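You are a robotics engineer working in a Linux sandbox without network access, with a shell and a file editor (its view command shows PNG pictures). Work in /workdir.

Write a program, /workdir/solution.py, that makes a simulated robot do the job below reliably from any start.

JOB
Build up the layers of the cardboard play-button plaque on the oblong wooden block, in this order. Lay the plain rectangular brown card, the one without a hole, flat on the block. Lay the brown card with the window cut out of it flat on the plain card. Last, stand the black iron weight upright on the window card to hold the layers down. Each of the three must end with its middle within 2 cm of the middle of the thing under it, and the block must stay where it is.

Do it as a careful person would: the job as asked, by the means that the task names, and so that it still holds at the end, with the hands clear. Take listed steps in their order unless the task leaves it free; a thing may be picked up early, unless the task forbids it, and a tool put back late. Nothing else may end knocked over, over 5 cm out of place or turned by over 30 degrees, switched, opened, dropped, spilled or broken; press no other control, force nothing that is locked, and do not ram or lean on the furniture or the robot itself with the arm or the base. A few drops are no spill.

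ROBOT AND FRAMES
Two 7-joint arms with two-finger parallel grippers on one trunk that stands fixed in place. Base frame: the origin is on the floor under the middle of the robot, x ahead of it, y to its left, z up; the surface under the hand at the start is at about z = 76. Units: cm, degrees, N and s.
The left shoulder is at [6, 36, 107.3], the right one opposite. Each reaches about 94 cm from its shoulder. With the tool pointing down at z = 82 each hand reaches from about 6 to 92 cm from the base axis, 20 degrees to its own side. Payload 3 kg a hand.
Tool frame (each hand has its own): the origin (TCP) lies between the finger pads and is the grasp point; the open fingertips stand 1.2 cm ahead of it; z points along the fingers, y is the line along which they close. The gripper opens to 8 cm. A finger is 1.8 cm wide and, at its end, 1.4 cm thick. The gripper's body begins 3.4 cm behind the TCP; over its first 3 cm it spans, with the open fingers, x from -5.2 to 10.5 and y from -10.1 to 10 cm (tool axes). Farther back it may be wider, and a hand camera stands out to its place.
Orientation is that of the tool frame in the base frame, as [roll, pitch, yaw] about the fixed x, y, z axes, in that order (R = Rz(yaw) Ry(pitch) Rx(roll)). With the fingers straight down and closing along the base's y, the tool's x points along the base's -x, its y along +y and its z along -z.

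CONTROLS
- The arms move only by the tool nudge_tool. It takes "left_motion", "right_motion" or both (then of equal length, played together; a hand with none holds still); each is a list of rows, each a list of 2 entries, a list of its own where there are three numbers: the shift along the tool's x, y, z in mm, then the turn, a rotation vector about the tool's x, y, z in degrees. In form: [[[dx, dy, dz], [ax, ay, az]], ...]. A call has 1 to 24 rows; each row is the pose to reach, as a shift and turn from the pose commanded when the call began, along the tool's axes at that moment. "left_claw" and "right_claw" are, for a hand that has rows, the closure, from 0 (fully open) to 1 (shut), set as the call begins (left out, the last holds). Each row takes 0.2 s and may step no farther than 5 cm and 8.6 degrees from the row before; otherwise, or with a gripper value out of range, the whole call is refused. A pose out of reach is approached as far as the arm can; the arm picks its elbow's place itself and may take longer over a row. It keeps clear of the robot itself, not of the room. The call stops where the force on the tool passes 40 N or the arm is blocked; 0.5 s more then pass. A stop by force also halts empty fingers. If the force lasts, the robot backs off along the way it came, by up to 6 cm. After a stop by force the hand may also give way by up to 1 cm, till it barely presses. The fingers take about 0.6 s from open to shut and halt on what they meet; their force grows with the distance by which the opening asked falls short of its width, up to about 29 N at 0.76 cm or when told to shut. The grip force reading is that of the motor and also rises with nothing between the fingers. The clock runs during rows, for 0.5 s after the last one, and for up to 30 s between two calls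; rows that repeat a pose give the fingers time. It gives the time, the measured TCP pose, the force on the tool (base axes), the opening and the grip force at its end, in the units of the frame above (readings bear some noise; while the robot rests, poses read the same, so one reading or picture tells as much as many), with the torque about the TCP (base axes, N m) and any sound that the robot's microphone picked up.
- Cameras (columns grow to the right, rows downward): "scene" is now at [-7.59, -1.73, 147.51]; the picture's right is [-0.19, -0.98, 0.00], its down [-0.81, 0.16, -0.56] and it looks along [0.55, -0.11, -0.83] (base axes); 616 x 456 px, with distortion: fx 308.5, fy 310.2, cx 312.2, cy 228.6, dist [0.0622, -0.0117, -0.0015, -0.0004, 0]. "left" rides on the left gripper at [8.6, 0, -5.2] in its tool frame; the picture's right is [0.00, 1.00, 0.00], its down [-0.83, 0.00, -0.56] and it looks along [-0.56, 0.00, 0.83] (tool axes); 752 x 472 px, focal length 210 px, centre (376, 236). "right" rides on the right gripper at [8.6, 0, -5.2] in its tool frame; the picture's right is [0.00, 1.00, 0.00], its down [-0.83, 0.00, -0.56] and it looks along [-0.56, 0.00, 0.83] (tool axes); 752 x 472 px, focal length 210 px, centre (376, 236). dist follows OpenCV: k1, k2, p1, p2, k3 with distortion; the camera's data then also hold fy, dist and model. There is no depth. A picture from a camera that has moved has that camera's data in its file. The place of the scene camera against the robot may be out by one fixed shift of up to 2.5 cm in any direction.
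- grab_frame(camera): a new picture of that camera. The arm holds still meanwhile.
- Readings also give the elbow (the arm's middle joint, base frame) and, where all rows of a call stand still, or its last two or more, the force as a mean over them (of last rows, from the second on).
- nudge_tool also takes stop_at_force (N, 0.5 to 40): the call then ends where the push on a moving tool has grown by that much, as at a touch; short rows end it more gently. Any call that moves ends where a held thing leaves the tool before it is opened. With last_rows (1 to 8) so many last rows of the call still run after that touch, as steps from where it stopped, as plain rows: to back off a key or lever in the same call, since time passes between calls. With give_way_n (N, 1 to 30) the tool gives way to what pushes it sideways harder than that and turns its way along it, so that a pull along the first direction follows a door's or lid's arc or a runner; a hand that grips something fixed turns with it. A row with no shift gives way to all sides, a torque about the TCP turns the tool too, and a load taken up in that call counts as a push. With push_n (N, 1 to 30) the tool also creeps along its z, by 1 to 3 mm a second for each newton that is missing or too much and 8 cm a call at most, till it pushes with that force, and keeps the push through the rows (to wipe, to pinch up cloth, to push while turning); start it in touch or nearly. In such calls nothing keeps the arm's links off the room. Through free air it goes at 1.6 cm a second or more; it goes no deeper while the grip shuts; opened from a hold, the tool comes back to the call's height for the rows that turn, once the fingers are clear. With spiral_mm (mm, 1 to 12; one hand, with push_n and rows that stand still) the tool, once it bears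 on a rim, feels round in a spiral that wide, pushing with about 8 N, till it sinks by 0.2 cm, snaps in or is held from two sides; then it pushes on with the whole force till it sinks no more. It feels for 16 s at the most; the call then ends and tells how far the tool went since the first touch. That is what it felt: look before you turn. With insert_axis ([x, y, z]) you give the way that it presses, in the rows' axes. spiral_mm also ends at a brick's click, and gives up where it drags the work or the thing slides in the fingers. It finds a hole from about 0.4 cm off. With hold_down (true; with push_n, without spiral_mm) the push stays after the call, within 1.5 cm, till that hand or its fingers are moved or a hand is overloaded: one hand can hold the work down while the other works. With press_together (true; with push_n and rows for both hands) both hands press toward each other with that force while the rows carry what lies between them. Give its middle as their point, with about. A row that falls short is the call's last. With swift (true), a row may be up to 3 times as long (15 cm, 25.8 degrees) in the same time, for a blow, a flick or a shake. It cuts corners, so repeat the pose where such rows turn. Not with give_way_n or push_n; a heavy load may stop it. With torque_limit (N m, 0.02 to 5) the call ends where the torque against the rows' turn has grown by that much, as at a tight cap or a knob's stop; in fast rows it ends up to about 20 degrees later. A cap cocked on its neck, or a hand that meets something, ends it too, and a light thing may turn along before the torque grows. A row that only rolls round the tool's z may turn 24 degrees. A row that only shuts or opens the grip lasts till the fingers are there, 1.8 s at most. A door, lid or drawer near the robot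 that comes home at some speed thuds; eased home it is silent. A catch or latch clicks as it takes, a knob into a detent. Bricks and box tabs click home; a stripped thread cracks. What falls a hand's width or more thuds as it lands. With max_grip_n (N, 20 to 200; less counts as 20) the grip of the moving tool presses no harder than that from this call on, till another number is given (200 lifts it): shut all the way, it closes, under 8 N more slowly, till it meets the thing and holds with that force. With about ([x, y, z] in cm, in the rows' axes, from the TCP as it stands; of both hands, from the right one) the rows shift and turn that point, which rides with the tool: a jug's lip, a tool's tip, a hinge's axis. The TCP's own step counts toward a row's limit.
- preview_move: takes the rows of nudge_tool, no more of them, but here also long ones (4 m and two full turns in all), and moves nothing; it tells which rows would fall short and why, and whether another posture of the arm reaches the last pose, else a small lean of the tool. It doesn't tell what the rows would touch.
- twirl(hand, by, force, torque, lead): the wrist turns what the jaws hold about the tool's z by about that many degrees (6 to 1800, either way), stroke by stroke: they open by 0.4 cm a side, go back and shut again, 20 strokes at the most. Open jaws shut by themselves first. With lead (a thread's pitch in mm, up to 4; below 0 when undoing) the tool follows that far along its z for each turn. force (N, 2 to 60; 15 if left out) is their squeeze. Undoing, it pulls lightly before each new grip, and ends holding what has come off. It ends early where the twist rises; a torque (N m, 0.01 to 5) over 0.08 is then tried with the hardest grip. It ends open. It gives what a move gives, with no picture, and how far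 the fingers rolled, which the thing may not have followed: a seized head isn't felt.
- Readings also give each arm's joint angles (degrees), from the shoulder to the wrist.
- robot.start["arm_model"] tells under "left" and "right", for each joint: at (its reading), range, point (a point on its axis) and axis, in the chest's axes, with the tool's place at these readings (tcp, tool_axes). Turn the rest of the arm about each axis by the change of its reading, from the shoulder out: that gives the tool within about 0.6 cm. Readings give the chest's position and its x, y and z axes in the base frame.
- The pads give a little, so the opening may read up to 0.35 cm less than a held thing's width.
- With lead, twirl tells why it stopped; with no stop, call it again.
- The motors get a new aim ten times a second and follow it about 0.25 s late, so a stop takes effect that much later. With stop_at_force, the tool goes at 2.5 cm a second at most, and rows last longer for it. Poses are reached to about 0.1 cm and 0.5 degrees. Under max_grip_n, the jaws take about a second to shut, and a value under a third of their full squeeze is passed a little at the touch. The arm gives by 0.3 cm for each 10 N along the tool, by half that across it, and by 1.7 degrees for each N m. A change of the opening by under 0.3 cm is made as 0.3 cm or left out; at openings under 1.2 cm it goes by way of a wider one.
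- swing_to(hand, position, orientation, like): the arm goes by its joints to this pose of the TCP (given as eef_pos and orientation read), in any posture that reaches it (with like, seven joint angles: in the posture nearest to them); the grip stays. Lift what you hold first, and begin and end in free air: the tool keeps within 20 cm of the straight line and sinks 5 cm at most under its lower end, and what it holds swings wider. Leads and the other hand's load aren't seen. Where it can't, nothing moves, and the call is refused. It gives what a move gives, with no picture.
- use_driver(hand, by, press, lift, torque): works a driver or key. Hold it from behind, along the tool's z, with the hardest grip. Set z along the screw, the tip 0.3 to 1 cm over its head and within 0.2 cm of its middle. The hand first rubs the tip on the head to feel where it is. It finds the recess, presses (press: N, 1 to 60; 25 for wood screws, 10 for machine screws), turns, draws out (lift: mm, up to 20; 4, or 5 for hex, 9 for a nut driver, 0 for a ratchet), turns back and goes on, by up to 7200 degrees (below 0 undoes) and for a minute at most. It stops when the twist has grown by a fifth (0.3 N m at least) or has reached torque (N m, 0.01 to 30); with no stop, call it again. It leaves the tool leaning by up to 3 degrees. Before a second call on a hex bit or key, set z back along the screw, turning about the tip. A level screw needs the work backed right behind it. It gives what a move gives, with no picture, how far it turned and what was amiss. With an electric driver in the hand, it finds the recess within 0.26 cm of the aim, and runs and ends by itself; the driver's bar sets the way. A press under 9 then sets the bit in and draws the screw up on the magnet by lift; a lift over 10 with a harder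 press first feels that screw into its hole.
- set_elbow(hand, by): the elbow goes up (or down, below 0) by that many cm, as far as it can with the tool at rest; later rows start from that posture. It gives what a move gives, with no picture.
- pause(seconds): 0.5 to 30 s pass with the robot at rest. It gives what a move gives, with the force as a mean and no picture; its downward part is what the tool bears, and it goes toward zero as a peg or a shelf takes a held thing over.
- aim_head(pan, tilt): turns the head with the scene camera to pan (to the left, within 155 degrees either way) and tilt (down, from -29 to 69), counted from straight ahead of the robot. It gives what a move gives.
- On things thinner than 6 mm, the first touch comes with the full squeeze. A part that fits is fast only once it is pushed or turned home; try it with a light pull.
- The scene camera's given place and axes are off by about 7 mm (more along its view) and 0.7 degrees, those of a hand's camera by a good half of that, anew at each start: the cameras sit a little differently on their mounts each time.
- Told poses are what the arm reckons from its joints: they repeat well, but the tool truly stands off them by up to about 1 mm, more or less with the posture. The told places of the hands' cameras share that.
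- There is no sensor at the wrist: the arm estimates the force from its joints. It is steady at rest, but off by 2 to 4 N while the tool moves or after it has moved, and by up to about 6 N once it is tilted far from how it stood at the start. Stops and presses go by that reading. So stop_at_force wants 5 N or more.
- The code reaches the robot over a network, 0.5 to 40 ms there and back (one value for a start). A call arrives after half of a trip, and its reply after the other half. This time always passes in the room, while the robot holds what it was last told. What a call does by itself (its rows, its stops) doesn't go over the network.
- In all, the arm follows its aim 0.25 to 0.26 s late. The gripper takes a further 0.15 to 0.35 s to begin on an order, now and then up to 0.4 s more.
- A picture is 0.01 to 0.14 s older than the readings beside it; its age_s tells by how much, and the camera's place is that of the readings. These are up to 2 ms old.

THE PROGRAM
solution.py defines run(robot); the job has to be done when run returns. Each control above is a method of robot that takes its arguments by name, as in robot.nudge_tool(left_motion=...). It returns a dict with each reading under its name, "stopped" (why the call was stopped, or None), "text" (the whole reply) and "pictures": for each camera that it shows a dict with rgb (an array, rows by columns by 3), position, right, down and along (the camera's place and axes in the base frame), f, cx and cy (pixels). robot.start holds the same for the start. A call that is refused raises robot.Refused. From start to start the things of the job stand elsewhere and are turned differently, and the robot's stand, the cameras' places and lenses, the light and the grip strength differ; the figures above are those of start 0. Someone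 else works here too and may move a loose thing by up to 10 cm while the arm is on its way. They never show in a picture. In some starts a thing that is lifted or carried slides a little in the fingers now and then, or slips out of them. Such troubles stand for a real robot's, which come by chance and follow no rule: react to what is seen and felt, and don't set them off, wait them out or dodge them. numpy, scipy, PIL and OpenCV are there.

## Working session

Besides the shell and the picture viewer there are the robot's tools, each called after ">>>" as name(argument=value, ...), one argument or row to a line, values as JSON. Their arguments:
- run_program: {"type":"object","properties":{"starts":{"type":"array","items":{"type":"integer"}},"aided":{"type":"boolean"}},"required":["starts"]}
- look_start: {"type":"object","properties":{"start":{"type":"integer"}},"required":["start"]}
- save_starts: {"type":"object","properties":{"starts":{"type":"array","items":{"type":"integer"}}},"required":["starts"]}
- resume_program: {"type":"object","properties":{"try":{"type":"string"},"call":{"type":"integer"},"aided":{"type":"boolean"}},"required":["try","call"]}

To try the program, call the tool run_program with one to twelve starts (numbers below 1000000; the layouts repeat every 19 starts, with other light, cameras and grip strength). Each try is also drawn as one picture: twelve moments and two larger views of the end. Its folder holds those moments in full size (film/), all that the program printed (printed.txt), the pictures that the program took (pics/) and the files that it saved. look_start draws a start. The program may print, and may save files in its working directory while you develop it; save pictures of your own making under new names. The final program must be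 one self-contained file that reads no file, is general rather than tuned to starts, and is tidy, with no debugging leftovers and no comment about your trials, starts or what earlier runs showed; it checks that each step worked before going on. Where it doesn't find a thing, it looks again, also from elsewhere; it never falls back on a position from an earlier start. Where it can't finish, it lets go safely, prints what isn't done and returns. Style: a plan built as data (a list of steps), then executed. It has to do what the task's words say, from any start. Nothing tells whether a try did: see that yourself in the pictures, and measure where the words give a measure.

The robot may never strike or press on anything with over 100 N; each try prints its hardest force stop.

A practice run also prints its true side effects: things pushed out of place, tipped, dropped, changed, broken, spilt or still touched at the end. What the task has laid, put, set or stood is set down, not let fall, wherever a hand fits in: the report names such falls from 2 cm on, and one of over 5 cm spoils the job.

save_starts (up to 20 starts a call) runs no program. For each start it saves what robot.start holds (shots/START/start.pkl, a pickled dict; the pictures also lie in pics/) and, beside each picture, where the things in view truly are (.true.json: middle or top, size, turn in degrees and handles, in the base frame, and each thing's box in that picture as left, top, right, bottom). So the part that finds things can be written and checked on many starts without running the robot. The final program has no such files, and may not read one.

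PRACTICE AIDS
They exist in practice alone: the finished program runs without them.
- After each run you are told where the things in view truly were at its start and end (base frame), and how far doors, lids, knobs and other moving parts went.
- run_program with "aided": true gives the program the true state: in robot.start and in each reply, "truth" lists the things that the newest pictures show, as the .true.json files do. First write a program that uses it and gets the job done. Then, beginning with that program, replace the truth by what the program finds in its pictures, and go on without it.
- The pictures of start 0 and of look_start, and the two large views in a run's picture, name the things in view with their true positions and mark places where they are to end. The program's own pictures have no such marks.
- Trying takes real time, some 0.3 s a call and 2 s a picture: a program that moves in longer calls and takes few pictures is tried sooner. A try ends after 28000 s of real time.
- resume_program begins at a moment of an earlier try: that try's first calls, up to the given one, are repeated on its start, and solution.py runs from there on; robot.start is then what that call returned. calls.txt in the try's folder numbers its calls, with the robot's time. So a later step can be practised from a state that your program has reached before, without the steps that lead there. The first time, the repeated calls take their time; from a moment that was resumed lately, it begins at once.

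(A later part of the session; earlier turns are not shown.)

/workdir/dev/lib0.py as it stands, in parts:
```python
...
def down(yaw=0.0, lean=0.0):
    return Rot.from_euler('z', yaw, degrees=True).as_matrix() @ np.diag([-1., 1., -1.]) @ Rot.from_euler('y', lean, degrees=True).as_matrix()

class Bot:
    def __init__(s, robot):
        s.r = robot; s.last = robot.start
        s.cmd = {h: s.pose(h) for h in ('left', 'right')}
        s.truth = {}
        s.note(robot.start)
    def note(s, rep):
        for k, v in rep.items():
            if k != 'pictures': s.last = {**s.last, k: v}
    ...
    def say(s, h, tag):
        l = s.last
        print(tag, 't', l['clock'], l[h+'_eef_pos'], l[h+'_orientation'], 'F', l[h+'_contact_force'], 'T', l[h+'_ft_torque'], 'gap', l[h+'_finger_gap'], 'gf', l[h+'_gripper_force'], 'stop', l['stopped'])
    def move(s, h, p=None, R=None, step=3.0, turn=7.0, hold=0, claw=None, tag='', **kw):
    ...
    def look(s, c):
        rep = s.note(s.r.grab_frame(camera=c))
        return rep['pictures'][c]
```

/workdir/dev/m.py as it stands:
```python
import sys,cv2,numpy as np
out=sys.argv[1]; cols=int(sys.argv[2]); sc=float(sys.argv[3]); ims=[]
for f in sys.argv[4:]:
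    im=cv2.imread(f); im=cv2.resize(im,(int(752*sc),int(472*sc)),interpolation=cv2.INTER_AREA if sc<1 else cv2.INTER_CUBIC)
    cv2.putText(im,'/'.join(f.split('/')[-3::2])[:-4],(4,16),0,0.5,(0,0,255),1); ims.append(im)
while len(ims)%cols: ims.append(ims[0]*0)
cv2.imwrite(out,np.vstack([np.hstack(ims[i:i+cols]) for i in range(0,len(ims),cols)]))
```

>>> run_program(
  starts=[0],
  aided=true,
)

```text
start 0: the program ran to its end; ended at 41 s after 39 calls; force stops 0; side effects: none; picture: runs/003_start0/film.png
truly, at the start (base frame, cm): cardboard blank middle [44.0, -6.6, 76.1], turned -90.0 degrees; wooden plinth top [64.0, -5.0, 78.9], turned 0.0 degrees; window card middle [54.0, 20.0, 76.1], turned -90.0 degrees; top cardboard blank top [44.0, -6.6, 76.3], turned -90.0 degrees; iron weight middle [59.5, -24.6, 79.6], turned -158.0 degrees; press-out ring middle [68.8, 11.0, 77.5], turned -90.0 degrees; press screw middle [75.0, -37.5, 100.0], turned to 0.0 degrees (shut 0.0, open 1800.0); wooden plinth middle [64.0, -5.0, 77.5], turned 0.0 degrees; press yoke middle [76.5, -37.5, 87.0], slid to 0.0 (shut 0.0, open 6.0); press platen middle [76.5, -37.5, 84.4], slid to -0.0 (shut 0.0, open 1.4); board clip middle [76.5, 51.4, 77.6], turned to -0.0 degrees (shut 0.0, open 28.0); clipboard middle [86.0, 41.5, 76.8], turned 44.0 degrees; glue jar lid middle [87.5, -3.5, 81.7], turned -80.0 degrees; glue jar middle [87.5, -3.5, 79.0], turned -80.0 degrees
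truly, at the end (base frame, cm): cardboard blank middle [64.1, -5.0, 79.1], turned -90.0 degrees; wooden plinth top [64.0, -5.0, 78.9], turned 0.0 degrees; window card middle [64.0, -5.0, 79.4], turned -90.0 degrees; top cardboard blank top [64.1, -5.0, 79.3], turned -90.0 degrees; iron weight middle [59.5, -24.6, 79.6], turned -158.0 degrees; wooden plinth middle [64.0, -5.0, 77.5], turned 0.0 degrees; press-out ring middle [68.8, 11.0, 77.5], turned -90.0 degrees; glue jar lid middle [87.5, -3.5, 81.7], turned -80.0 degrees; glue jar middle [87.5, -3.5, 79.0], turned -80.0 degrees; glue brush pot middle [88.5, -12.5, 80.2], turned -90.0 degrees; glue brush middle [90.1, -13.5, 84.8], turned 60.0 degrees; press yoke middle [76.5, -37.5, 87.0], slid to 0.0 (shut 0.0, open 6.0); press platen middle [76.5, -37.5, 84.4], slid to -0.0 (shut 0.0, open 1.4); press screw middle [75.0, -37.5, 100.0], turned to 0.0 degrees (shut 0.0, open 1800.0); hot glue gun middle [100.0, -15.0, 80.6], turned 90.0 degrees; glue gun trigger middle [100.0, -15.2, 79.4], turned to -0.0 degrees (shut 0.0, open 16.0)
truly, parts that move: press screw turns from 0 (shut) to 1800 (open) degrees: 0 at the start, 0 to 0 on the way, 0 at the end; press yoke slides from 0 (shut) to 60 (open) mm: 0 at the start, 0 to 0 on the way, 0 at the end; press platen slides from 0 (shut) to 14 (open) mm: -0 at the start, -0 to -0 on the way, -0 at the end; board clip turns from 0 (shut) to 28 (open) degrees: -0 at the start, -0 to -0 on the way, -0 at the end; glue gun trigger turns from 0 (shut) to 16 (open) degrees: -0 at the start, -0 to -0 on the way, -0 at the end
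 -179.9] F [-0.1, -0.3, -0.3] T [0.13, 0.1, 0.02] gap 7.99 gf 0.0 stop None
{'name': 'cardboard blank', 'centre': [64.0, -5.0, 79.1], 'size': [7.5, 10.8, 0.3], 'yaw': -90.0, 'tilt': 0, 'foot_top_z': [79.0, 79.3]}
 want [54. 20. 86.] t 23.7 [54.1, 19.93, 86.03] [-179.8, 0.1, 179.9] F [-0.2, -1.2, 0.5] T [0.01, 0.17, 0.05] gap 7.99 gf 0.1 stop None
 want [54.  20.  78.5] t 25.2 [54.04, 19.99, 78.57] [-180.0, 0.1, 180.0] F [-1.0, 0.1, 0.5] T [-0.13, -0.06, -0.03] gap 7.99 gf 0.1 stop None
touch want [54.  20.  76.5] t 27.5 [54.08, 19.94, 77.22] [-179.9, 0.1, 180.0] F [-1.1, 0.6, 2.2] T [-0.09, 0.05, 0.05] gap 7.99 gf 0.0 stop stopped in row 8 (right hand): the force on the tool changed by as much as was asked; the commanded pose now lies on the row's line, as far along as the tool got
ease want [54.   20.   77.24] t 28.6 [53.98, 20.07, 77.24] [-180.0, 0.1, 180.0] F [0.1, -0.5, 2.0] T [0.05, 0.15, 0.1] gap 7.99 gf 0.1 stop None
pinch want [54.   20.   77.24] t 30.9 [53.99, 20.06, 77.23] [-180.0, 0.1, 180.0] F [0.2, -0.2, 2.0] T [0.02, 0.18, 0.1] gap 6.97 gf 18.6 stop None
lift want [54.  20.  81.5] t 32.5 [53.95, 20.07, 81.58] [-180.0, 0.1, 180.0] F [-1.7, 1.0, -0.2] T [-0.13, -0.13, -0.06] gap 6.97 gf 18.6 stop None
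{'name': 'window card', 'centre': [54.0, 20.0, 80.5], 'size': [7.1, 10.8, 0.3], 'yaw': -90.0, 'tilt': 0, 'foot_top_z': [80.3, 80.6]}
carry want [64.  -5.  81.5] t 35.8 [63.87, -5.03, 81.35] [179.8, -0.4, -180.0] F [-0.1, 1.7, 0.9] T [0.03, 0.11, 0.13] gap 6.97 gf 18.7 stop None
{'name': 'window card', 'centre': [63.9, -5.0, 80.3], 'size': [7.1, 10.8, 0.3], 'yaw': -90.0, 'tilt': 0, 'foot_top_z': [80.1, 80.4]}
set want [64.  -5.  80.2] t 37.8 [63.96, -5.01, 80.51] [179.9, -0.3, -180.0] F [-0.2, 0.4, 3.1] T [-0.16, 0.05, 0.13] gap 6.97 gf 18.8 stop stopped in row 7 (right hand): the force on the tool changed by as much as was asked; the commanded pose now lies on the row's line, as far along as the tool got
{'name': 'window card', 'centre': [64.0, -5.0, 79.4], 'size': [7.1, 10.8, 0.3], 'yaw': -90.0, 'tilt': 0, 'foot_top_z': [79.3, 79.5]}
open want [63.96 -5.01 80.51] t 39.7 [63.96, -5.01, 80.51] [179.9, -0.3, -180.0] F [-0.2, 0.4, 2.6] T [-0.16, 0.12, 0.12] gap 7.97 gf 0.0 stop None
up want [64. -5. 90.] t 41.1 [63.91, -5.03, 90.0] [179.9, -0.3, 179.9] F [-0.2, 1.3, -0.2] T [-0.2, 0.18, -0.11] gap 7.97 gf 0.1 stop None
{'name': 'window card', 'centre': [64.0, -5.0, 79.4], 'size': [7.1, 10.8, 0.3], 'yaw': -90.0, 'tilt': 0, 'foot_top_z': [79.3, 79.5]}
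```

```bash
cd /workdir; cut -c1-190 runs/003_start0/printed.txt | head -20; ls runs/003_start0/pics | grep png | tr '\n' ' '; P=runs/003_start0/pics; F=($(ls $P/*right.png)); python3 dev/m.py pics/a.png 2 1 ${F[5]} ${F[6]} ${F[7]} ${F[9]} ${F[16]} ${F[20]}
```

```text
 want [ 45.  40. 105.] t 2.1 [44.97, 40.03, 104.99] [-179.9, 0.1, 179.9] F [-0.2, 0.9, 0.1] T [-0.27, -0.32, -0.16] gap 7.99 gf 0.1 stop None
 want [44.  -6.6 86. ] t 4.5 [43.97, -6.56, 86.02] [-179.8, 0.1, -179.9] F [-2.5, 0.7, 0.9] T [-0.13, -0.39, 0.13] gap 7.99 gf 0.1 stop None
 want [44.  -6.6 78.5] t 6.0 [43.98, -6.56, 78.49] [-179.9, 0.0, -179.9] F [-0.9, 0.0, 1.3] T [0.13, 0.04, 0.02] gap 7.99 gf 0.0 stop None
touch want [44.  -6.6 76.5] t 8.4 [44.03, -6.58, 77.24] [-180.0, 0.0, -179.9] F [-0.4, 0.9, 2.6] T [-0.11, 0.01, 0.07] gap 7.99 gf 0.0 stop stopped in row 9 (right hand): the force on the to
ease want [44.   -6.6  77.26] t 9.5 [44.03, -6.57, 77.25] [-179.9, 0.0, -179.9] F [-0.4, 0.9, 2.6] T [-0.1, -0.01, 0.08] gap 7.99 gf 0.0 stop None
pinch want [44.   -6.6  77.26] t 11.4 [43.94, -6.53, 77.22] [-180.0, 0.0, -179.9] F [-0.7, -0.6, 1.9] T [0.07, 0.15, 0.14] gap 7.37 gf 18.3 stop None
lift want [44.  -6.6 81.5] t 13.0 [43.98, -6.62, 81.52] [-179.9, 0.0, -179.9] F [0.2, -0.5, -0.8] T [-0.11, 0.18, 0.04] gap 7.37 gf 18.4 stop None
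{'name': 'cardboard blank', 'centre': [44.0, -6.6, 80.4], 'size': [7.5, 10.8, 0.3], 'yaw': -90.0, 'tilt': 0, 'foot_top_z': [80.3, 80.6]}
carry want [64.  -5.  81.5] t 15.7 [63.97, -5.04, 81.47] [-179.9, 0.0, -179.9] F [-0.7, 0.1, 1.0] T [-0.15, 0.0, -0.09] gap 7.37 gf 18.8 stop None
{'name': 'cardboard blank', 'centre': [64.0, -5.0, 80.4], 'size': [7.5, 10.8, 0.3], 'yaw': -90.0, 'tilt': 0, 'foot_top_z': [80.2, 80.5]}
set want [64.  -5.  79.9] t 18.1 [64.0, -4.97, 80.22] [-179.9, 0.1, -179.9] F [-1.3, 0.6, 2.1] T [-0.1, 0.04, 0.09] gap 7.37 gf 18.5 stop stopped in row 8 (right hand): the force on the tool
{'name': 'cardboard blank', 'centre': [64.0, -5.0, 79.1], 'size': [7.5, 10.8, 0.3], 'yaw': -90.0, 'tilt': 0, 'foot_top_z': [79.0, 79.3]}
open want [64.   -4.97 80.22] t 19.8 [64.0, -4.97, 80.22] [-179.9, 0.1, -179.9] F [-1.3, 0.5, 2.0] T [-0.11, 0.05, 0.1] gap 7.99 gf 0.2 stop None
up want [64. -5. 90.] t 21.1 [64.01, -5.05, 89.94] [-179.9, 0.0, -179.9] F [-0.1, -0.3, -0.3] T [0.13, 0.1, 0.02] gap 7.99 gf 0.0 stop None
{'name': 'cardboard blank', 'centre': [64.0, -5.0, 79.1], 'size': [7.5, 10.8, 0.3], 'yaw': -90.0, 'tilt': 0, 'foot_top_z': [79.0, 79.3]}
 want [54. 20. 86.] t 23.7 [54.1, 19.93, 86.03] [-179.8, 0.1, 179.9] F [-0.2, -1.2, 0.5] T [0.01, 0.17, 0.05] gap 7.99 gf 0.1 stop None
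 want [54.  20.  78.5] t 25.2 [54.04, 19.99, 78.57] [-180.0, 0.1, 180.0] F [-1.0, 0.1, 0.5] T [-0.13, -0.06, -0.03] gap 7.99 gf 0.1 stop None
touch want [54.  20.  76.5] t 27.5 [54.08, 19.94, 77.22] [-179.9, 0.1, 180.0] F [-1.1, 0.6, 2.2] T [-0.09, 0.05, 0.05] gap 7.99 gf 0.0 stop stopped in row 8 (right hand): the force on the to
ease want [54.   20.   77.24] t 28.6 [53.98, 20.07, 77.24] [-180.0, 0.1, 180.0] F [0.1, -0.5, 2.0] T [0.05, 0.15, 0.1] gap 7.99 gf 0.1 stop None
pinch want [54.   20.   77.24] t 30.9 [53.99, 20.06, 77.23] [-180.0, 0.1, 180.0] F [0.2, -0.2, 2.0] T [0.02, 0.18, 0.1] gap 6.97 gf 18.6 stop None
000_left.png 000_right.png 000_scene.png 003_right.png 006_right.png 009_right.png 012_right.png 014_right.png 016_right.png 019_right.png 021_right.png 023_right.png 026_right.png 028_right.png 031_right.png 034_right.png 036_right.png 038_right.png 041_right.png 043_right.png 045_right.png 
```

View /workdir/pics/a.png

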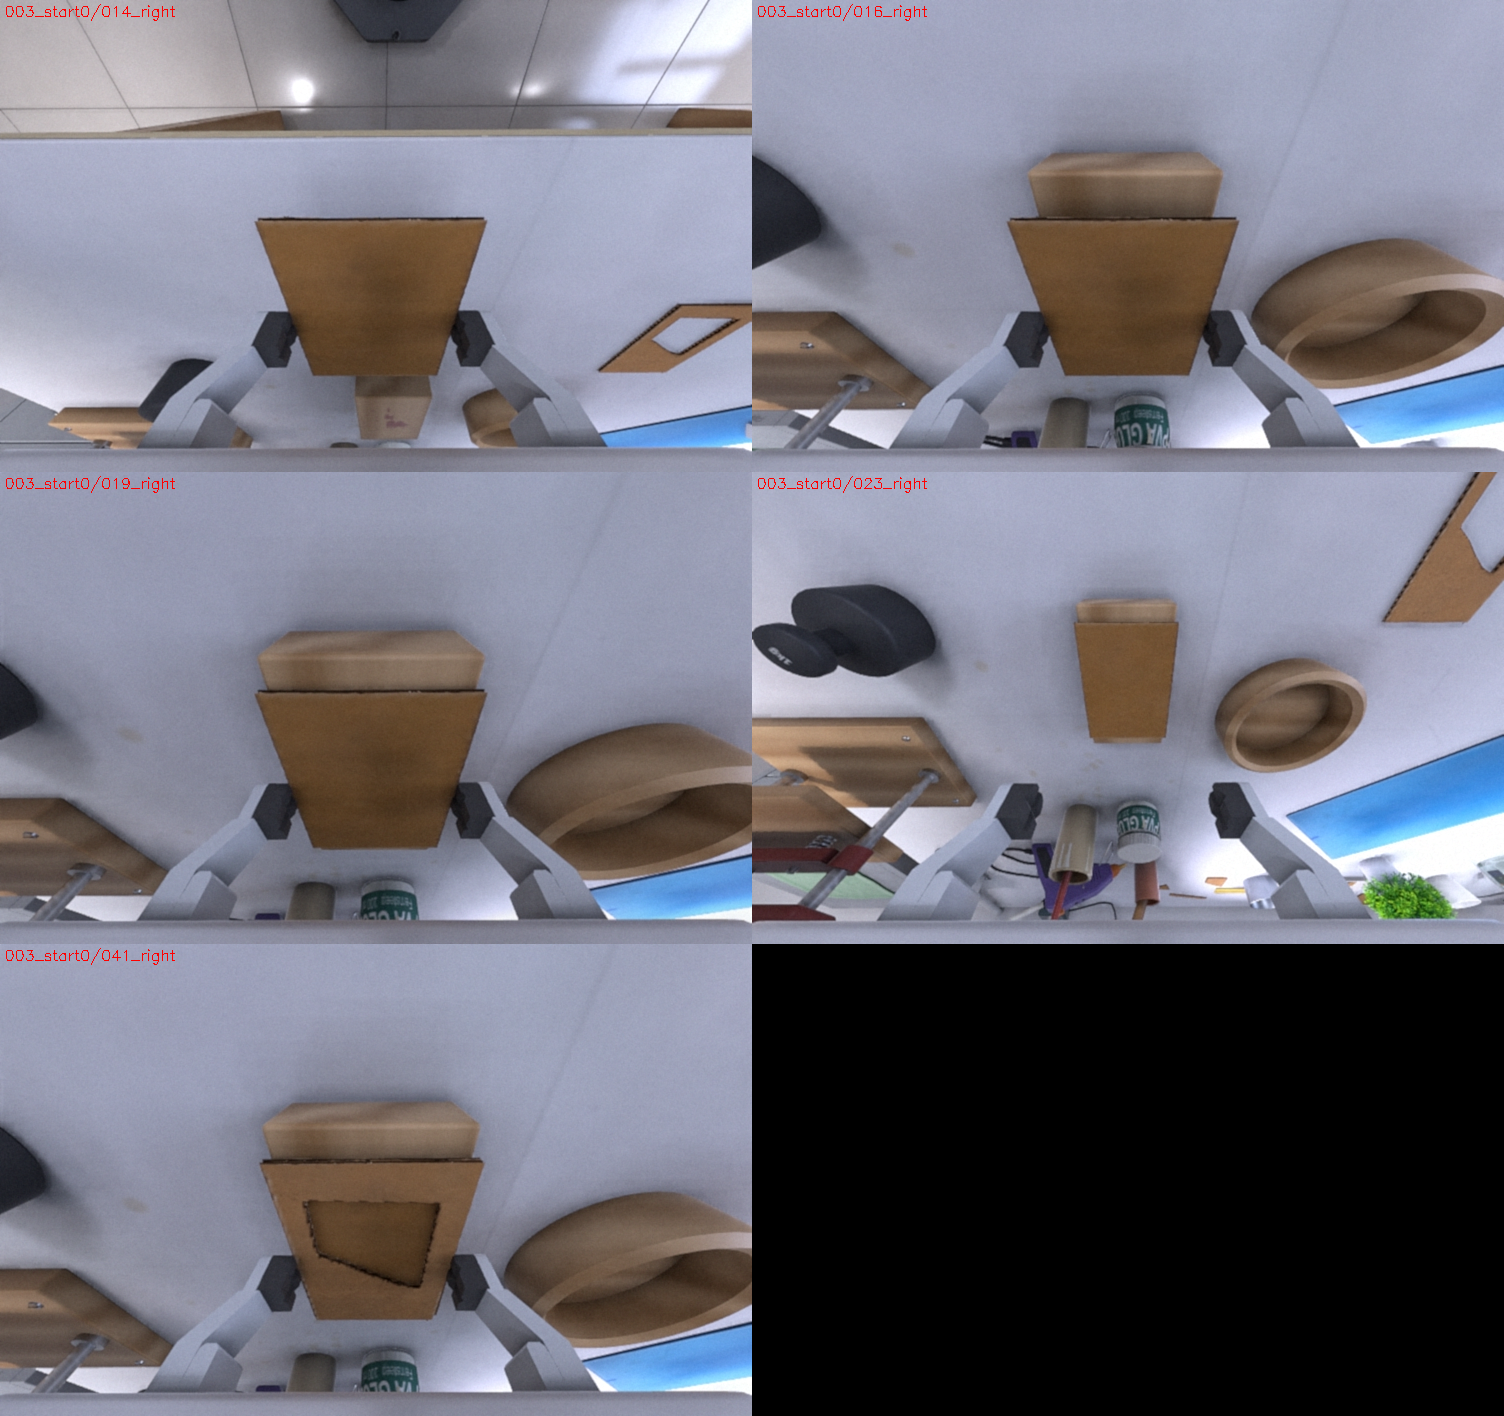

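```bash
cd /workdir && sed -i "s/        print(tag, 't'/        print(file=LOG, *(tag, 't'/; s/'stop', l\['stopped'\])/'stop', l['stopped']), flush=True)/; s/^class Bot:/LOG = open('log.txt', 'w')\nclass Bot:/" dev/lib0.py && cat > dev/e3.py <<'E'

def run(robot):
    b = Bot(robot)
    T = lambda n: np.array(b.truth[n]['centre'])
    b.move('left', [38, 30, 108], down(0, 0)); b.move('right', [38, -20, 108], down())
    b.look('left'); b.look('right'); b.look('scene')
    def prev(h, p, R):
        p0, R0 = b.cmd[h]
        d = R0.T @ (np.array(p) - p0); w = Rot.from_matrix(R0.T @ R).as_rotvec(degrees=True)
        r = robot.preview_move(**{h + '_motion': [[(d*10).tolist(), w.tolist()]]})
        print(h, p, {k: v for k, v in r.items() if k not in ('pictures',)}, file=LOG, flush=True)
    for p in [(74, -5, 80), (74, -5, 90), (77, -5, 80), (80, -5, 80), (64, -15, 80), (64, -22, 80), (25, 0, 77), (25, 30, 77)]:
        prev('left', p, down())
    prev('left', (50, 10, 80), down(179)); prev('left', (50, 10, 80), down(-179))
    prev('right', (50, -25, 80), down(179)); prev('right', (50, -25, 80), down(-179))
    h = 'right'
    g = T('iron weight')
    b.move(h, [g[0], g[1] + 12, 92], down(-90)); b.move(h, [g[0], g[1] + 7, 78], down(-90)); b.look(h)
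    b.move(h, [g[0], g[1] + 12, 92], down(-90))
    b.move(h, [g[0], g[1], 92], down()); b.look(h); b.look('left')
    g = T('iron weight')
    b.move(h, [g[0], g[1], 86], down()); b.look(h)
    b.move(h, [g[0], g[1], 81.7], step=1, stop_at_force=6); b.look(h)
    b.move(h, claw=1, hold=6, tag='grip', max_grip_n=200); b.look(h)
    b.move(h, [g[0], g[1], 83], step=1, hold=3, tag='lift'); b.look(h); print(b.truth['iron weight'], file=LOG)
    b.move(h, [g[0], g[1] + 10, 83], step=2, hold=3, tag='carry'); b.look(h); print(b.truth['iron weight'], file=LOG)
    b.move(h, [g[0], g[1] + 10, 81], step=0.2, stop_at_force=6, tag='set'); b.look(h); print(b.truth['iron weight'], file=LOG)
    b.move(h, claw=0, hold=5, tag='open')
    b.move(h, [g[0], g[1] + 10, 92], tag='up'); b.look(h); print(b.truth['iron weight'], file=LOG)
    b.move(h, [38, -30, 108])
    h = 'left'
    c = T('cardboard blank')
    b.move(h, [c[0], c[1], 86]); b.move(h, [c[0], c[1], 78.5]); b.look(h); c = T('cardboard blank')
    b.move(h, [c[0], c[1], 78.5], hold=2)
    b.move(h, [c[0], c[1], 76.5], step=0.2, stop_at_force=5, tag='touch')
    b.move(h, claw=1, hold=6, tag='full squeeze', max_grip_n=200); b.look(h)
    b.move(h, [c[0], c[1], 78.2], step=1); b.look(h); print(b.truth['cardboard blank'], file=LOG)
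    b.move(h, [c[0], c[1], 76.5], step=0.2, stop_at_force=5, tag='touch')
    b.move(h, claw=0, hold=5, tag='open')
    b.move(h, [c[0], c[1], 82]); b.move(h, claw=0.7, hold=5)
    b.move(h, [c[0], c[1], 76.5], step=0.2, stop_at_force=5, tag='touch card')
    p = b.cmd[h][0]
    b.move(h, p - [0, 0, 0.1], hold=2, tag='press')
    b.move(h, p + [-4, -4, -0.1], step=0.5, tag='drag'); b.look(h); print(b.truth['cardboard blank'], file=LOG)
    b.move(h, p + [-4, -4, 10]); b.look(h)
    LOG.flush()
E
cat dev/lib0.py dev/e3.py > solution.py; python3 -m py_compile solution.py
```

```text
(no output)
```

>>> run_program(
  starts=[4],
  aided=true,
)

```text
start 4: the program ran to its end; ended at 60 s after 60 calls; force stops 0; side effects: none; picture: runs/004_start4/film.png
truly, at the start (base frame, cm): cardboard blank middle [54.6, 11.9, 76.1], turned -90.0 degrees; wooden plinth top [74.0, -5.0, 78.9], turned 0.0 degrees; window card middle [64.0, 20.0, 76.1], turned -90.0 degrees; top cardboard blank top [54.6, 11.9, 76.3], turned -90.0 degrees; iron weight middle [50.2, -20.9, 79.6], turned -137.0 degrees; press screw middle [85.0, -37.5, 100.0], turned to 0.0 degrees (shut 0.0, open 1800.0); wooden plinth middle [74.0, -5.0, 77.5], turned 0.0 degrees; press yoke middle [86.5, -37.5, 87.0], slid to 0.0 (shut 0.0, open 6.0); press platen middle [86.5, -37.5, 84.4], slid to -0.0 (shut 0.0, open 1.4)
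truly, at the end (base frame, cm): cardboard blank middle [52.8, 10.1, 76.1], turned -90.0 degrees; wooden plinth top [74.0, -5.0, 78.9], turned 0.0 degrees; window card middle [64.0, 20.0, 76.1], turned -90.0 degrees; top cardboard blank top [52.8, 10.1, 76.3], turned -90.0 degrees; iron weight middle [50.2, -10.8, 79.6], turned -137.0 degrees; wooden plinth middle [74.0, -5.0, 77.5], turned 0.0 degrees; press-out ring middle [78.8, 11.0, 77.5], turned -90.0 degrees
truly, parts that move: press screw turns from 0 (shut) to 1800 (open) degrees: 0 at the start, 0 to 0 on the way, 0 at the end; press yoke slides from 0 (shut) to 60 (open) mm: 0 at the start, 0 to 0 on the way, 0 at the end; press platen slides from 0 (shut) to 14 (open) mm: -0 at the start, -0 to -0 on the way, -0 at the end
```

```bash
cd /workdir; R=runs/004_start4; ls $R; sed -E "s/ T \[[^]]*\]//; s/'text': //; s/; the commanded.*//" $R/log.txt | cut -c1-330 | grep -v "^ want"; ls $R/pics | grep png | tr '\n' ' '
```

```text
calls.txt
film
film.png
log.txt
pics
printed.txt
solution.py
left (74, -5, 80) {'stopped': None, 'every row is in reach', 'every row is in reach': '', 'truth': [{'name': 'cardboard blank', 'centre': [54.6, 11.9, 76.1], 'size': [7.5, 10.8, 0.3], 'yaw': -90.0, 'tilt': 0, 'foot_top_z': [76.0, 76.3]}, {'name': 'wooden plinth', 'top': [74.0, -5.0, 78.9], 'size': [12.0, 6.6], 'yaw': 0.0}, {'nam
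left (74, -5, 90) {'stopped': None, 'every row is in reach', 'every row is in reach': '', 'truth': [{'name': 'cardboard blank', 'centre': [54.6, 11.9, 76.1], 'size': [7.5, 10.8, 0.3], 'yaw': -90.0, 'tilt': 0, 'foot_top_z': [76.0, 76.3]}, {'name': 'wooden plinth', 'top': [74.0, -5.0, 78.9], 'size': [12.0, 6.6], 'yaw': 0.0}, {'nam
left (77, -5, 80) {'stopped': None, 'left hand would fall short: row 1 (row 1: the arm is stretched; short by 1.7 cm and 0.0 degrees; no clear posture reaches the last pose from here; it does with the tool turned by [0.0, -30.0, 0.0] degrees about the base axes)', 'left hand would fall short': 'row 1 (row 1: the arm is stretched
left (80, -5, 80) {'stopped': None, 'left hand would fall short: row 1 (row 1: the arm is stretched; short by 4.6 cm and 0.0 degrees; no clear posture reaches the last pose from here)', 'left hand would fall short': 'row 1 (row 1: the arm is stretched; short by 4.6 cm and 0.0 degrees; no clear posture reaches the last pose from 
left (64, -15, 80) {'stopped': None, 'every row is in reach', 'every row is in reach': '', 'truth': [{'name': 'cardboard blank', 'centre': [54.6, 11.9, 76.1], 'size': [7.5, 10.8, 0.3], 'yaw': -90.0, 'tilt': 0, 'foot_top_z': [76.0, 76.3]}, {'name': 'wooden plinth', 'top': [74.0, -5.0, 78.9], 'size': [12.0, 6.6], 'yaw': 0.0}, {'na
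left (64, -22, 80) {'stopped': None, 'left hand would fall short: row 1 (row 1: the arm is stretched; short by 1.8 cm and 0.0 degrees; no clear posture reaches the last pose from here; it does with the tool turned by [-21.0, -21.0, 0.0] degrees about the base axes)', 'left hand would fall short': 'row 1 (row 1: the arm is stretc
left (25, 0, 77) {'stopped': None, 'every row is in reach', 'every row is in reach': '', 'truth': [{'name': 'cardboard blank', 'centre': [54.6, 11.9, 76.1], 'size': [7.5, 10.8, 0.3], 'yaw': -90.0, 'tilt': 0, 'foot_top_z': [76.0, 76.3]}, {'name': 'wooden plinth', 'top': [74.0, -5.0, 78.9], 'size': [12.0, 6.6], 'yaw': 0.0}, {'name
left (25, 30, 77) {'stopped': None, "left hand would fall short: row 1 (row 1: the arm would meet the robot's body; short by 14.9 cm and 0.0 degrees; no clear posture reaches the last pose from here; it does with the tool turned by [-11.0, 11.0, 0.0] degrees about the base axes)", 'left hand would fall short': "row 1 (row 1: the
left (50, 10, 80) {'stopped': None, 'left hand would fall short: row 1 (row 1: joint 7 at its end (1 is at the shoulder); short by 7.7 cm and 38.0 degrees; another posture of the arm reaches the last pose)', 'left hand would fall short': 'row 1 (row 1: joint 7 at its end (1 is at the shoulder); short by 7.7 cm and 38.0 degrees; 
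left (50, 10, 80) {'stopped': None, 'every row is in reach', 'every row is in reach': '', 'truth': [{'name': 'cardboard blank', 'centre': [54.6, 11.9, 76.1], 'size': [7.5, 10.8, 0.3], 'yaw': -90.0, 'tilt': 0, 'foot_top_z': [76.0, 76.3]}, {'name': 'wooden plinth', 'top': [74.0, -5.0, 78.9], 'size': [12.0, 6.6], 'yaw': 0.0}, {'nam
right (50, -25, 80) {'stopped': None, 'every row is in reach', 'every row is in reach': '', 'truth': [{'name': 'cardboard blank', 'centre': [54.6, 11.9, 76.1], 'size': [7.5, 10.8, 0.3], 'yaw': -90.0, 'tilt': 0, 'foot_top_z': [76.0, 76.3]}, {'name': 'wooden plinth', 'top': [74.0, -5.0, 78.9], 'size': [12.0, 6.6], 'yaw': 0.0}, {'n
right (50, -25, 80) {'stopped': None, 'right hand would fall short: row 1 (row 1: joint 7 at its end (1 is at the shoulder); short by 4.2 cm and 25.0 degrees; another posture of the arm reaches the last pose)', 'right hand would fall short': 'row 1 (row 1: joint 7 at its end (1 is at the shoulder); short by 4.2 cm and 25.0 degre
grip want [ 50.2 -20.9  81.7] t 18.4 [50.15, -20.88, 81.69] [-179.9, 0.1, -179.8] F [-2.0, -0.5, 1.3] gap 3.1 gf 37.4 stop None
lift want [ 50.2 -20.9  83. ] t 19.9 [50.1, -20.95, 82.92] [-179.9, 0.1, -179.8] F [-0.5, -0.7, -9.6] gap 3.1 gf 37.6 stop None
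{'name': 'iron weight', 'centre': [50.1, -20.9, 80.8], 'size': [6.2, 6.2, 7.2], 'yaw': -137.0, 'tilt': 0, 'foot_top_z': [77.2, 84.4]}
carry want [ 50.2 -10.9  83. ] t 22.1 [50.13, -10.91, 82.98] [-179.9, 0.1, -179.8] F [-0.4, 0.1, -9.5] gap 3.1 gf 38.0 stop None
{'name': 'iron weight', 'centre': [50.2, -10.9, 80.9], 'size': [6.2, 6.2, 7.2], 'yaw': -137.0, 'tilt': 0, 'foot_top_z': [77.3, 84.5]}
set want [ 50.2 -10.9  81. ] t 24.4 [50.17, -10.88, 81.71] [-179.9, 0.1, -179.8] F [-0.3, 0.5, -8.2] gap 3.1 gf 37.9 stop stopped in row 9 (right hand): the force on the tool changed by as much as was asked
{'name': 'iron weight', 'centre': [50.2, -10.9, 79.6], 'size': [6.2, 6.2, 7.2], 'yaw': -137.0, 'tilt': 0, 'foot_top_z': [76.0, 83.2]}
open want [ 50.17 -10.88  81.71] t 26.9 [50.15, -10.88, 81.7] [180.0, 0.2, -179.8] F [-0.1, 0.6, 0.4] gap 7.99 gf 0.0 stop None
up want [ 50.2 -10.9  92. ] t 28.3 [50.18, -10.94, 92.05] [180.0, 0.3, -179.8] F [0.3, 0.9, 0.1] gap 7.99 gf 0.1 stop None
{'name': 'iron weight', 'centre': [50.2, -10.8, 79.6], 'size': [6.2, 6.2, 7.2], 'yaw': -137.0, 'tilt': 0, 'foot_top_z': [76.0, 83.2]}
touch want [54.6 11.9 76.5] t 37.9 [54.72, 11.9, 77.29] [-180.0, 0.1, -180.0] F [-1.3, 0.2, -0.4] gap 7.99 gf 0.1 stop stopped in row 8 (left hand): the force on the tool changed by as much as was asked
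full squeeze want [54.72 11.9  77.29] t 40.2 [54.65, 11.93, 77.28] [-180.0, 0.1, -180.0] F [-1.5, 0.0, -0.8] gap 7.33 gf 37.7 stop None
{'name': 'cardboard blank', 'centre': [54.5, 12.0, 77.0], 'size': [7.5, 10.8, 0.3], 'yaw': -90.0, 'tilt': 0, 'foot_top_z': [76.9, 77.1]}
touch want [54.6 11.9 76.5] t 43.0 [54.54, 11.95, 77.29] [-180.0, 0.1, -180.0] F [-1.1, 0.1, 0.8] gap 7.33 gf 38.1 stop stopped in row 7 (left hand): the force on the tool changed by as much as was asked
open want [54.54 11.95 77.29] t 44.9 [54.54, 11.95, 77.29] [-180.0, 0.1, -180.0] F [-1.1, 0.4, 0.9] gap 7.99 gf 0.1 stop None
touch card want [54.6  11.9  79.25] t 51.5 [54.58, 11.88, 79.23] [-180.0, 0.1, 179.9] F [-0.4, 1.0, 0.2] gap 2.41 gf 0.0 stop None
touch card want [54.6 11.9 76.5] t 54.2 [54.63, 11.87, 77.54] [-180.0, 0.1, -180.0] F [-2.3, 0.3, 1.8] gap 2.41 gf 0.1 stop stopped in row 11 (left hand): the force on the tool changed by as much as was asked
press want [54.63 11.87 77.44] t 55.3 [54.64, 11.87, 77.53] [-180.0, 0.1, -180.0] F [-2.1, 0.3, 3.0] gap 2.41 gf 0.1 stop None
drag want [50.63  7.87 77.44] t 58.2 [50.6, 7.84, 77.55] [-180.0, 0.1, -180.0] F [-0.4, 1.7, 3.2] gap 2.39 gf 0.1 stop None
{'name': 'cardboard blank', 'centre': [52.8, 10.1, 76.1], 'size': [7.5, 10.8, 0.3], 'yaw': -90.0, 'tilt': 0, 'foot_top_z': [76.0, 76.3]}
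000_left.png 000_right.png 000_scene.png 003_left.png 004_right.png 005_scene.png 021_right.png 024_right.png 025_left.png 028_right.png 030_right.png 032_right.png 035_right.png 037_right.png 039_right.png 043_right.png 048_left.png 053_left.png 055_left.png 067_left.png 069_left.png 
```

```bash
cd /workdir; P=runs/004_start4/pics; python3 dev/m.py pics/a.png 2 1 $P/003_left.png $P/021_right.png $P/024_right.png $P/028_right.png $P/035_right.png $P/055_left.png; cat $P/021_right.json
python3 - <<'E'
import json,numpy as np,cv2
P='/workdir/runs/004_start4/pics/021_right'
c=json.load(open(P+'.json')); im=cv2.imread(P+'.png')
# picture resampled on the vertical plane through the weight's axis
xs=np.arange(-5,5,0.02); zs=np.arange(84.5,75,-0.02)
X,Z=np.meshgrid(xs,zs); W=np.stack([50.2+X,-20.9+0*X,Z],-1)-c['position']
d=W@c['along']; u=c['cx']-.5+c['f']*(W@c['right'])/d; v=c['cy']-.5+c['f']*(W@c['down'])/d
o=cv2.remap(im,u.astype('f4'),v.astype('f4'),cv2.INTER_CUBIC)
cv2.imwrite('/workdir/pics/b.png',o)
E
```

```text
{"position": [50.16, -5.31, 83.26], "right": [1.0, 0.0054, -0.0002], "down": [0.0046, -0.8273, 0.5618], "along": [0.0029, -0.5618, -0.8273], "f": 210.2, "cx": 376.0, "cy": 236.0, "age_s": 0.051}
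```

View /workdir/pics/a.png

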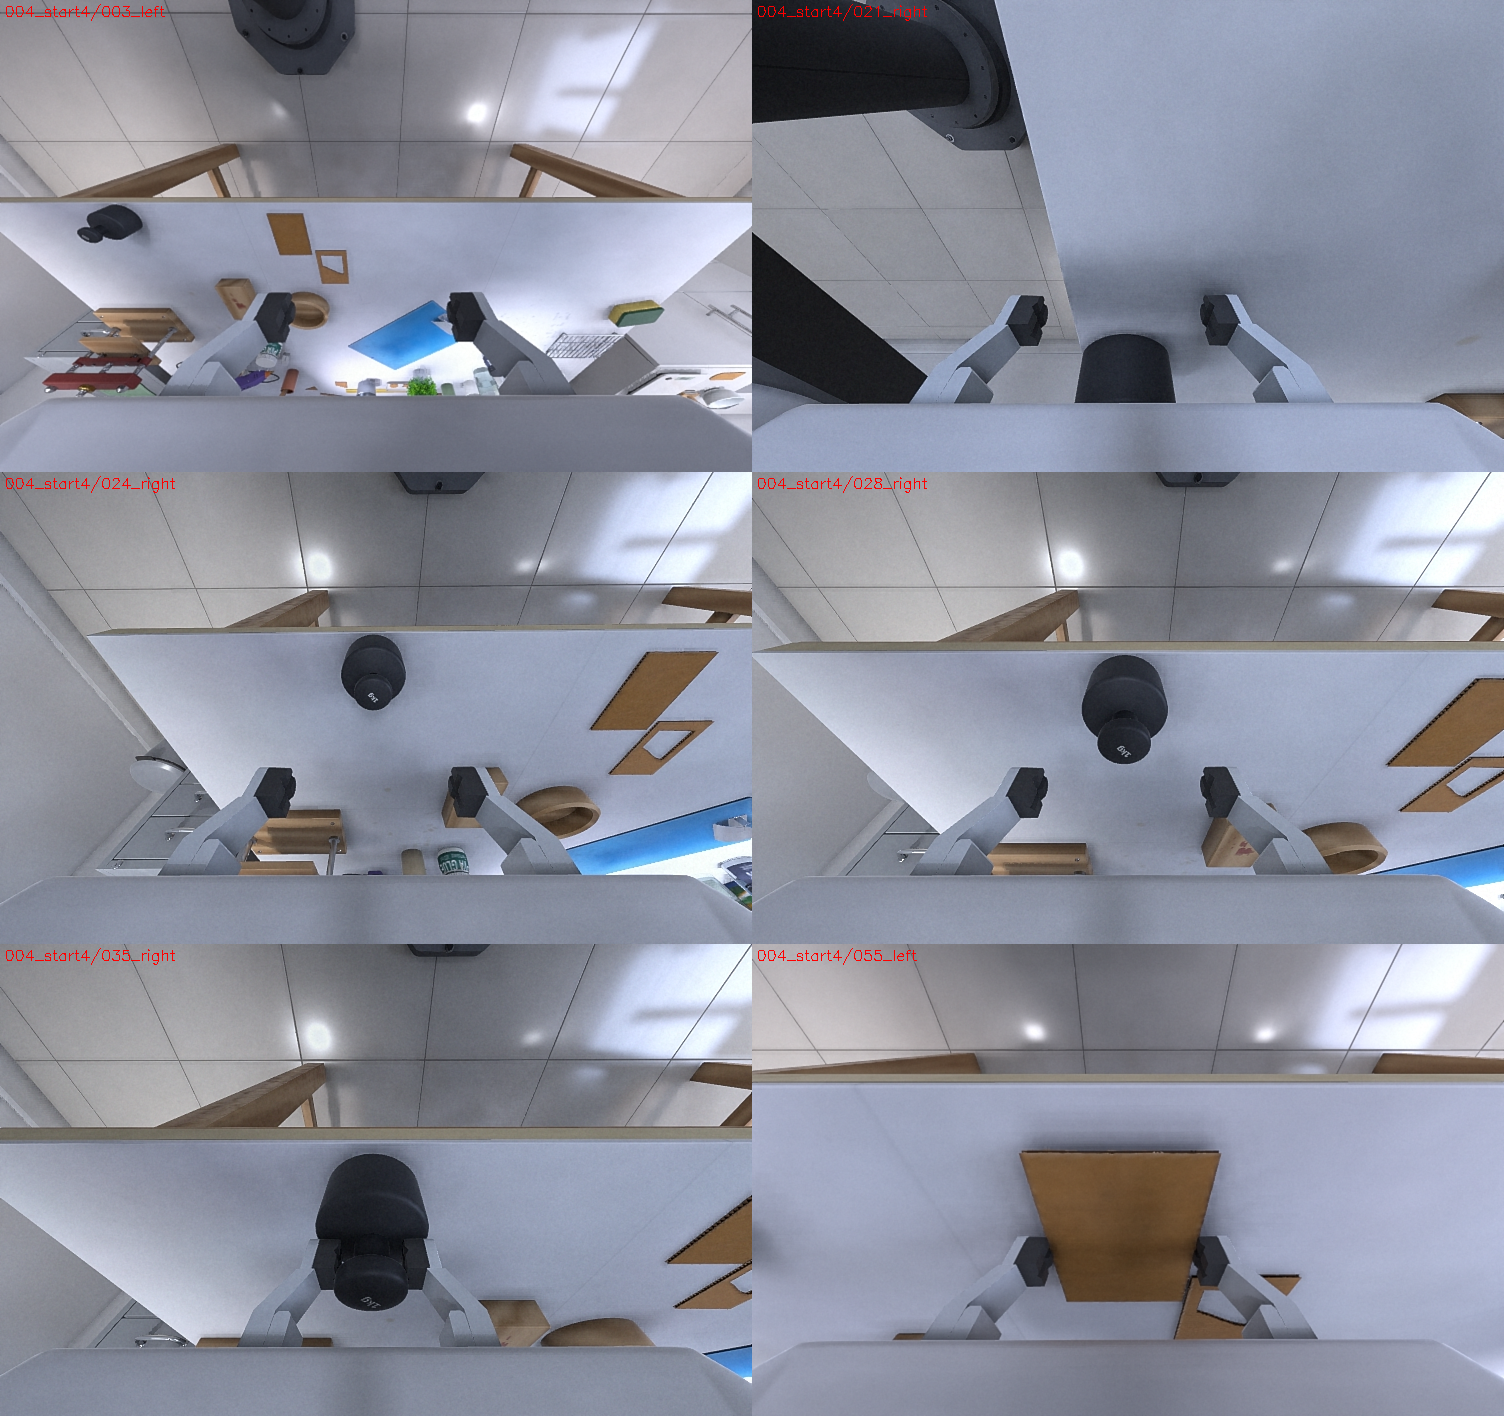

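```bash
cd /workdir; cat > dev/mounts.py <<'E'
import pickle,numpy as np,cv2,json
from scipy.spatial.transform import Rotation as Rot
tiles=[]
for s in range(19):
    d=pickle.load(open(f'shots/{s}/start.pkl','rb'))
    for h in ['left','right']:
        c=d['pictures'][h]; p=np.array(d[h+'_eef_pos']); R=Rot.from_euler('xyz',d[h+'_orientation'],degrees=True).as_matrix()
        a=R.T@c['along']
        if h=='left': print(s,h,np.round(R.T@(c['position']-p),2),round(np.degrees(np.arctan2(-a[0],a[2])),1),c['f'],c['rgb'].shape,c.get('dist'),'| scene',d['pictures']['scene']['position'],d['pictures']['scene']['f'])
        # tool plane z=0.6
        Y,X=np.meshgrid(np.arange(-7,7,0.04),np.arange(2.4,-2.4,-0.04)); W=np.stack([X,Y,0*X+0.6],-1)@R.T+p-c['position']
        z=W@c['along']; u=c['cx']-.5+c['f']*(W@c['right'])/z; v=c['cy']-.5+c['f']*(W@c['down'])/z
        o=cv2.remap(c['rgb'][:,:,::-1].copy(),u.astype('f4'),v.astype('f4'),cv2.INTER_CUBIC)
        for y in (-4,4): o[:,int((y+7)/.04)]=(0,0,255)
        o[60,::4]=(0,255,0)
        if s<10: tiles.append(o)
cv2.imwrite('pics/a.png',np.vstack([np.hstack(tiles[i:i+4]) for i in range(0,20,4)]))
# weight profile: picture resampled on the vertical plane through the axis, square to the view
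out=[]
for f,g in [('runs/002_start0/pics/006_right',(59.5,-24.6)),('runs/003_start0/pics/023_right',(59.5,-24.6)),('runs/004_start4/pics/028_right',(50.2,-20.9))]:
    c=json.load(open(f+'.json')); im=cv2.imread(f+'.png'); e=np.array(g)-c['position'][:2]; e/=np.linalg.norm(e)
    X,Z=np.meshgrid(np.arange(-5,5,0.03),np.arange(86,72,-0.03)); W=np.stack([g[0]-e[1]*X,g[1]+e[0]*X,Z],-1)-c['position']
    d=W@c['along']; u=c['cx']-.5+c['f']*(W@c['right'])/d; v=c['cy']-.5+c['f']*(W@c['down'])/d
    o=cv2.remap(im,u.astype('f4'),v.astype('f4'),cv2.INTER_CUBIC); o=(255*(o/255)**.6).astype('u1')
    for r,z in [(3.1,76),(3.1,80.0),(1.65,82.0),(1.65,83.2)]:
        t=np.linspace(0,6.3,60); P=np.stack([g[0]+r*np.cos(t),g[1]+r*np.sin(t),0*t+z],-1)-c['position']
        k=((np.array(g)-c['position'][:2])@e)/(P[:,:2]@e); Q=P*k[:,None]+c['position']
        xx=(Q[:,:2]-g)@np.array([-e[1],e[0]])
        for a,b in zip(xx,Q[:,2]): cv2.circle(o,(int((a+5)/.03),int((86-b)/.03)),1,(0,0,255),-1)
    out.append(o)
cv2.imwrite('pics/b.png',np.hstack(out))
E
python3 dev/mounts.py
```

```text
0 left [ 8.71 -0.08 -5.27] 34.3 210.2 (472, 752, 3) None | scene [ -7.59  -1.73 147.51] 308.5
1 left [ 8.66  0.06 -5.21] 34.2 210.2 (472, 752, 3) None | scene [ -6.87  -0.27 148.11] 244.9
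2 left [ 8.73 -0.1  -5.23] 34.2 210.2 (472, 752, 3) None | scene [ -6.07   1.56 149.31] 279.8
3 left [ 8.51  0.06 -5.26] 34.2 210.2 (472, 752, 3) None | scene [-8.0900e+00  1.2000e-01  1.4688e+02] 279.4
4 left [ 8.71 -0.09 -5.26] 34.2 210.2 (472, 752, 3) None | scene [ -5.71  -3.11 150.47] 223.2
5 left [ 8.68 -0.06 -5.22] 34.2 210.2 (472, 752, 3) None | scene [ -6.97   1.23 148.07] 235.0
6 left [ 8.55  0.02 -5.2 ] 34.2 210.2 (472, 752, 3) None | scene [ -8.27   2.21 146.98] 244.0
7 left [ 8.59  0.09 -5.13] 34.2 210.2 (472, 752, 3) None | scene [ -6.14   0.37 149.05] 311.3
8 left [ 8.7   0.13 -5.25] 34.2 210.2 (472, 752, 3) None | scene [ -6.86  -3.17 148.76] 302.6
9 left [ 8.69  0.13 -5.23] 34.2 210.2 (472, 752, 3) None | scene [ -5.54  -2.13 150.35] 239.5
10 left [ 8.58 -0.05 -5.24] 34.2 210.2 (472, 752, 3) None | scene [ -8.06  -2.46 147.23] 306.0
11 left [ 8.67 -0.09 -5.23] 34.3 210.2 (472, 752, 3) None | scene [ -7.94  -2.05 147.24] 267.4
12 left [ 8.6  -0.04 -5.21] 34.3 210.2 (472, 752, 3) None | scene [ -6.28  -1.16 148.94] 282.7
13 left [ 8.71 -0.04 -5.22] 34.2 210.2 (472, 752, 3) None | scene [ -8.71   2.76 146.75] 263.2
14 left [ 8.61  0.07 -5.22] 34.2 210.2 (472, 752, 3) None | scene [ -6.34   1.49 148.92] 254.9
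15 left [ 8.77  0.05 -5.22] 34.2 210.2 (472, 752, 3) None | scene [ -6.57  -2.91 149.05] 234.5
16 left [ 8.64  0.12 -5.24] 34.2 210.2 (472, 752, 3) None | scene [ -6.34   1.26 148.87] 261.9
17 left [ 8.72  0.03 -5.24] 34.1 210.2 (472, 752, 3) None | scene [ -5.14   1.22 150.83] 241.9
18 left [ 8.71 -0.03 -5.23] 34.2 210.2 (472, 752, 3) None | scene [ -7.35  -0.26 147.59] 311.3
```

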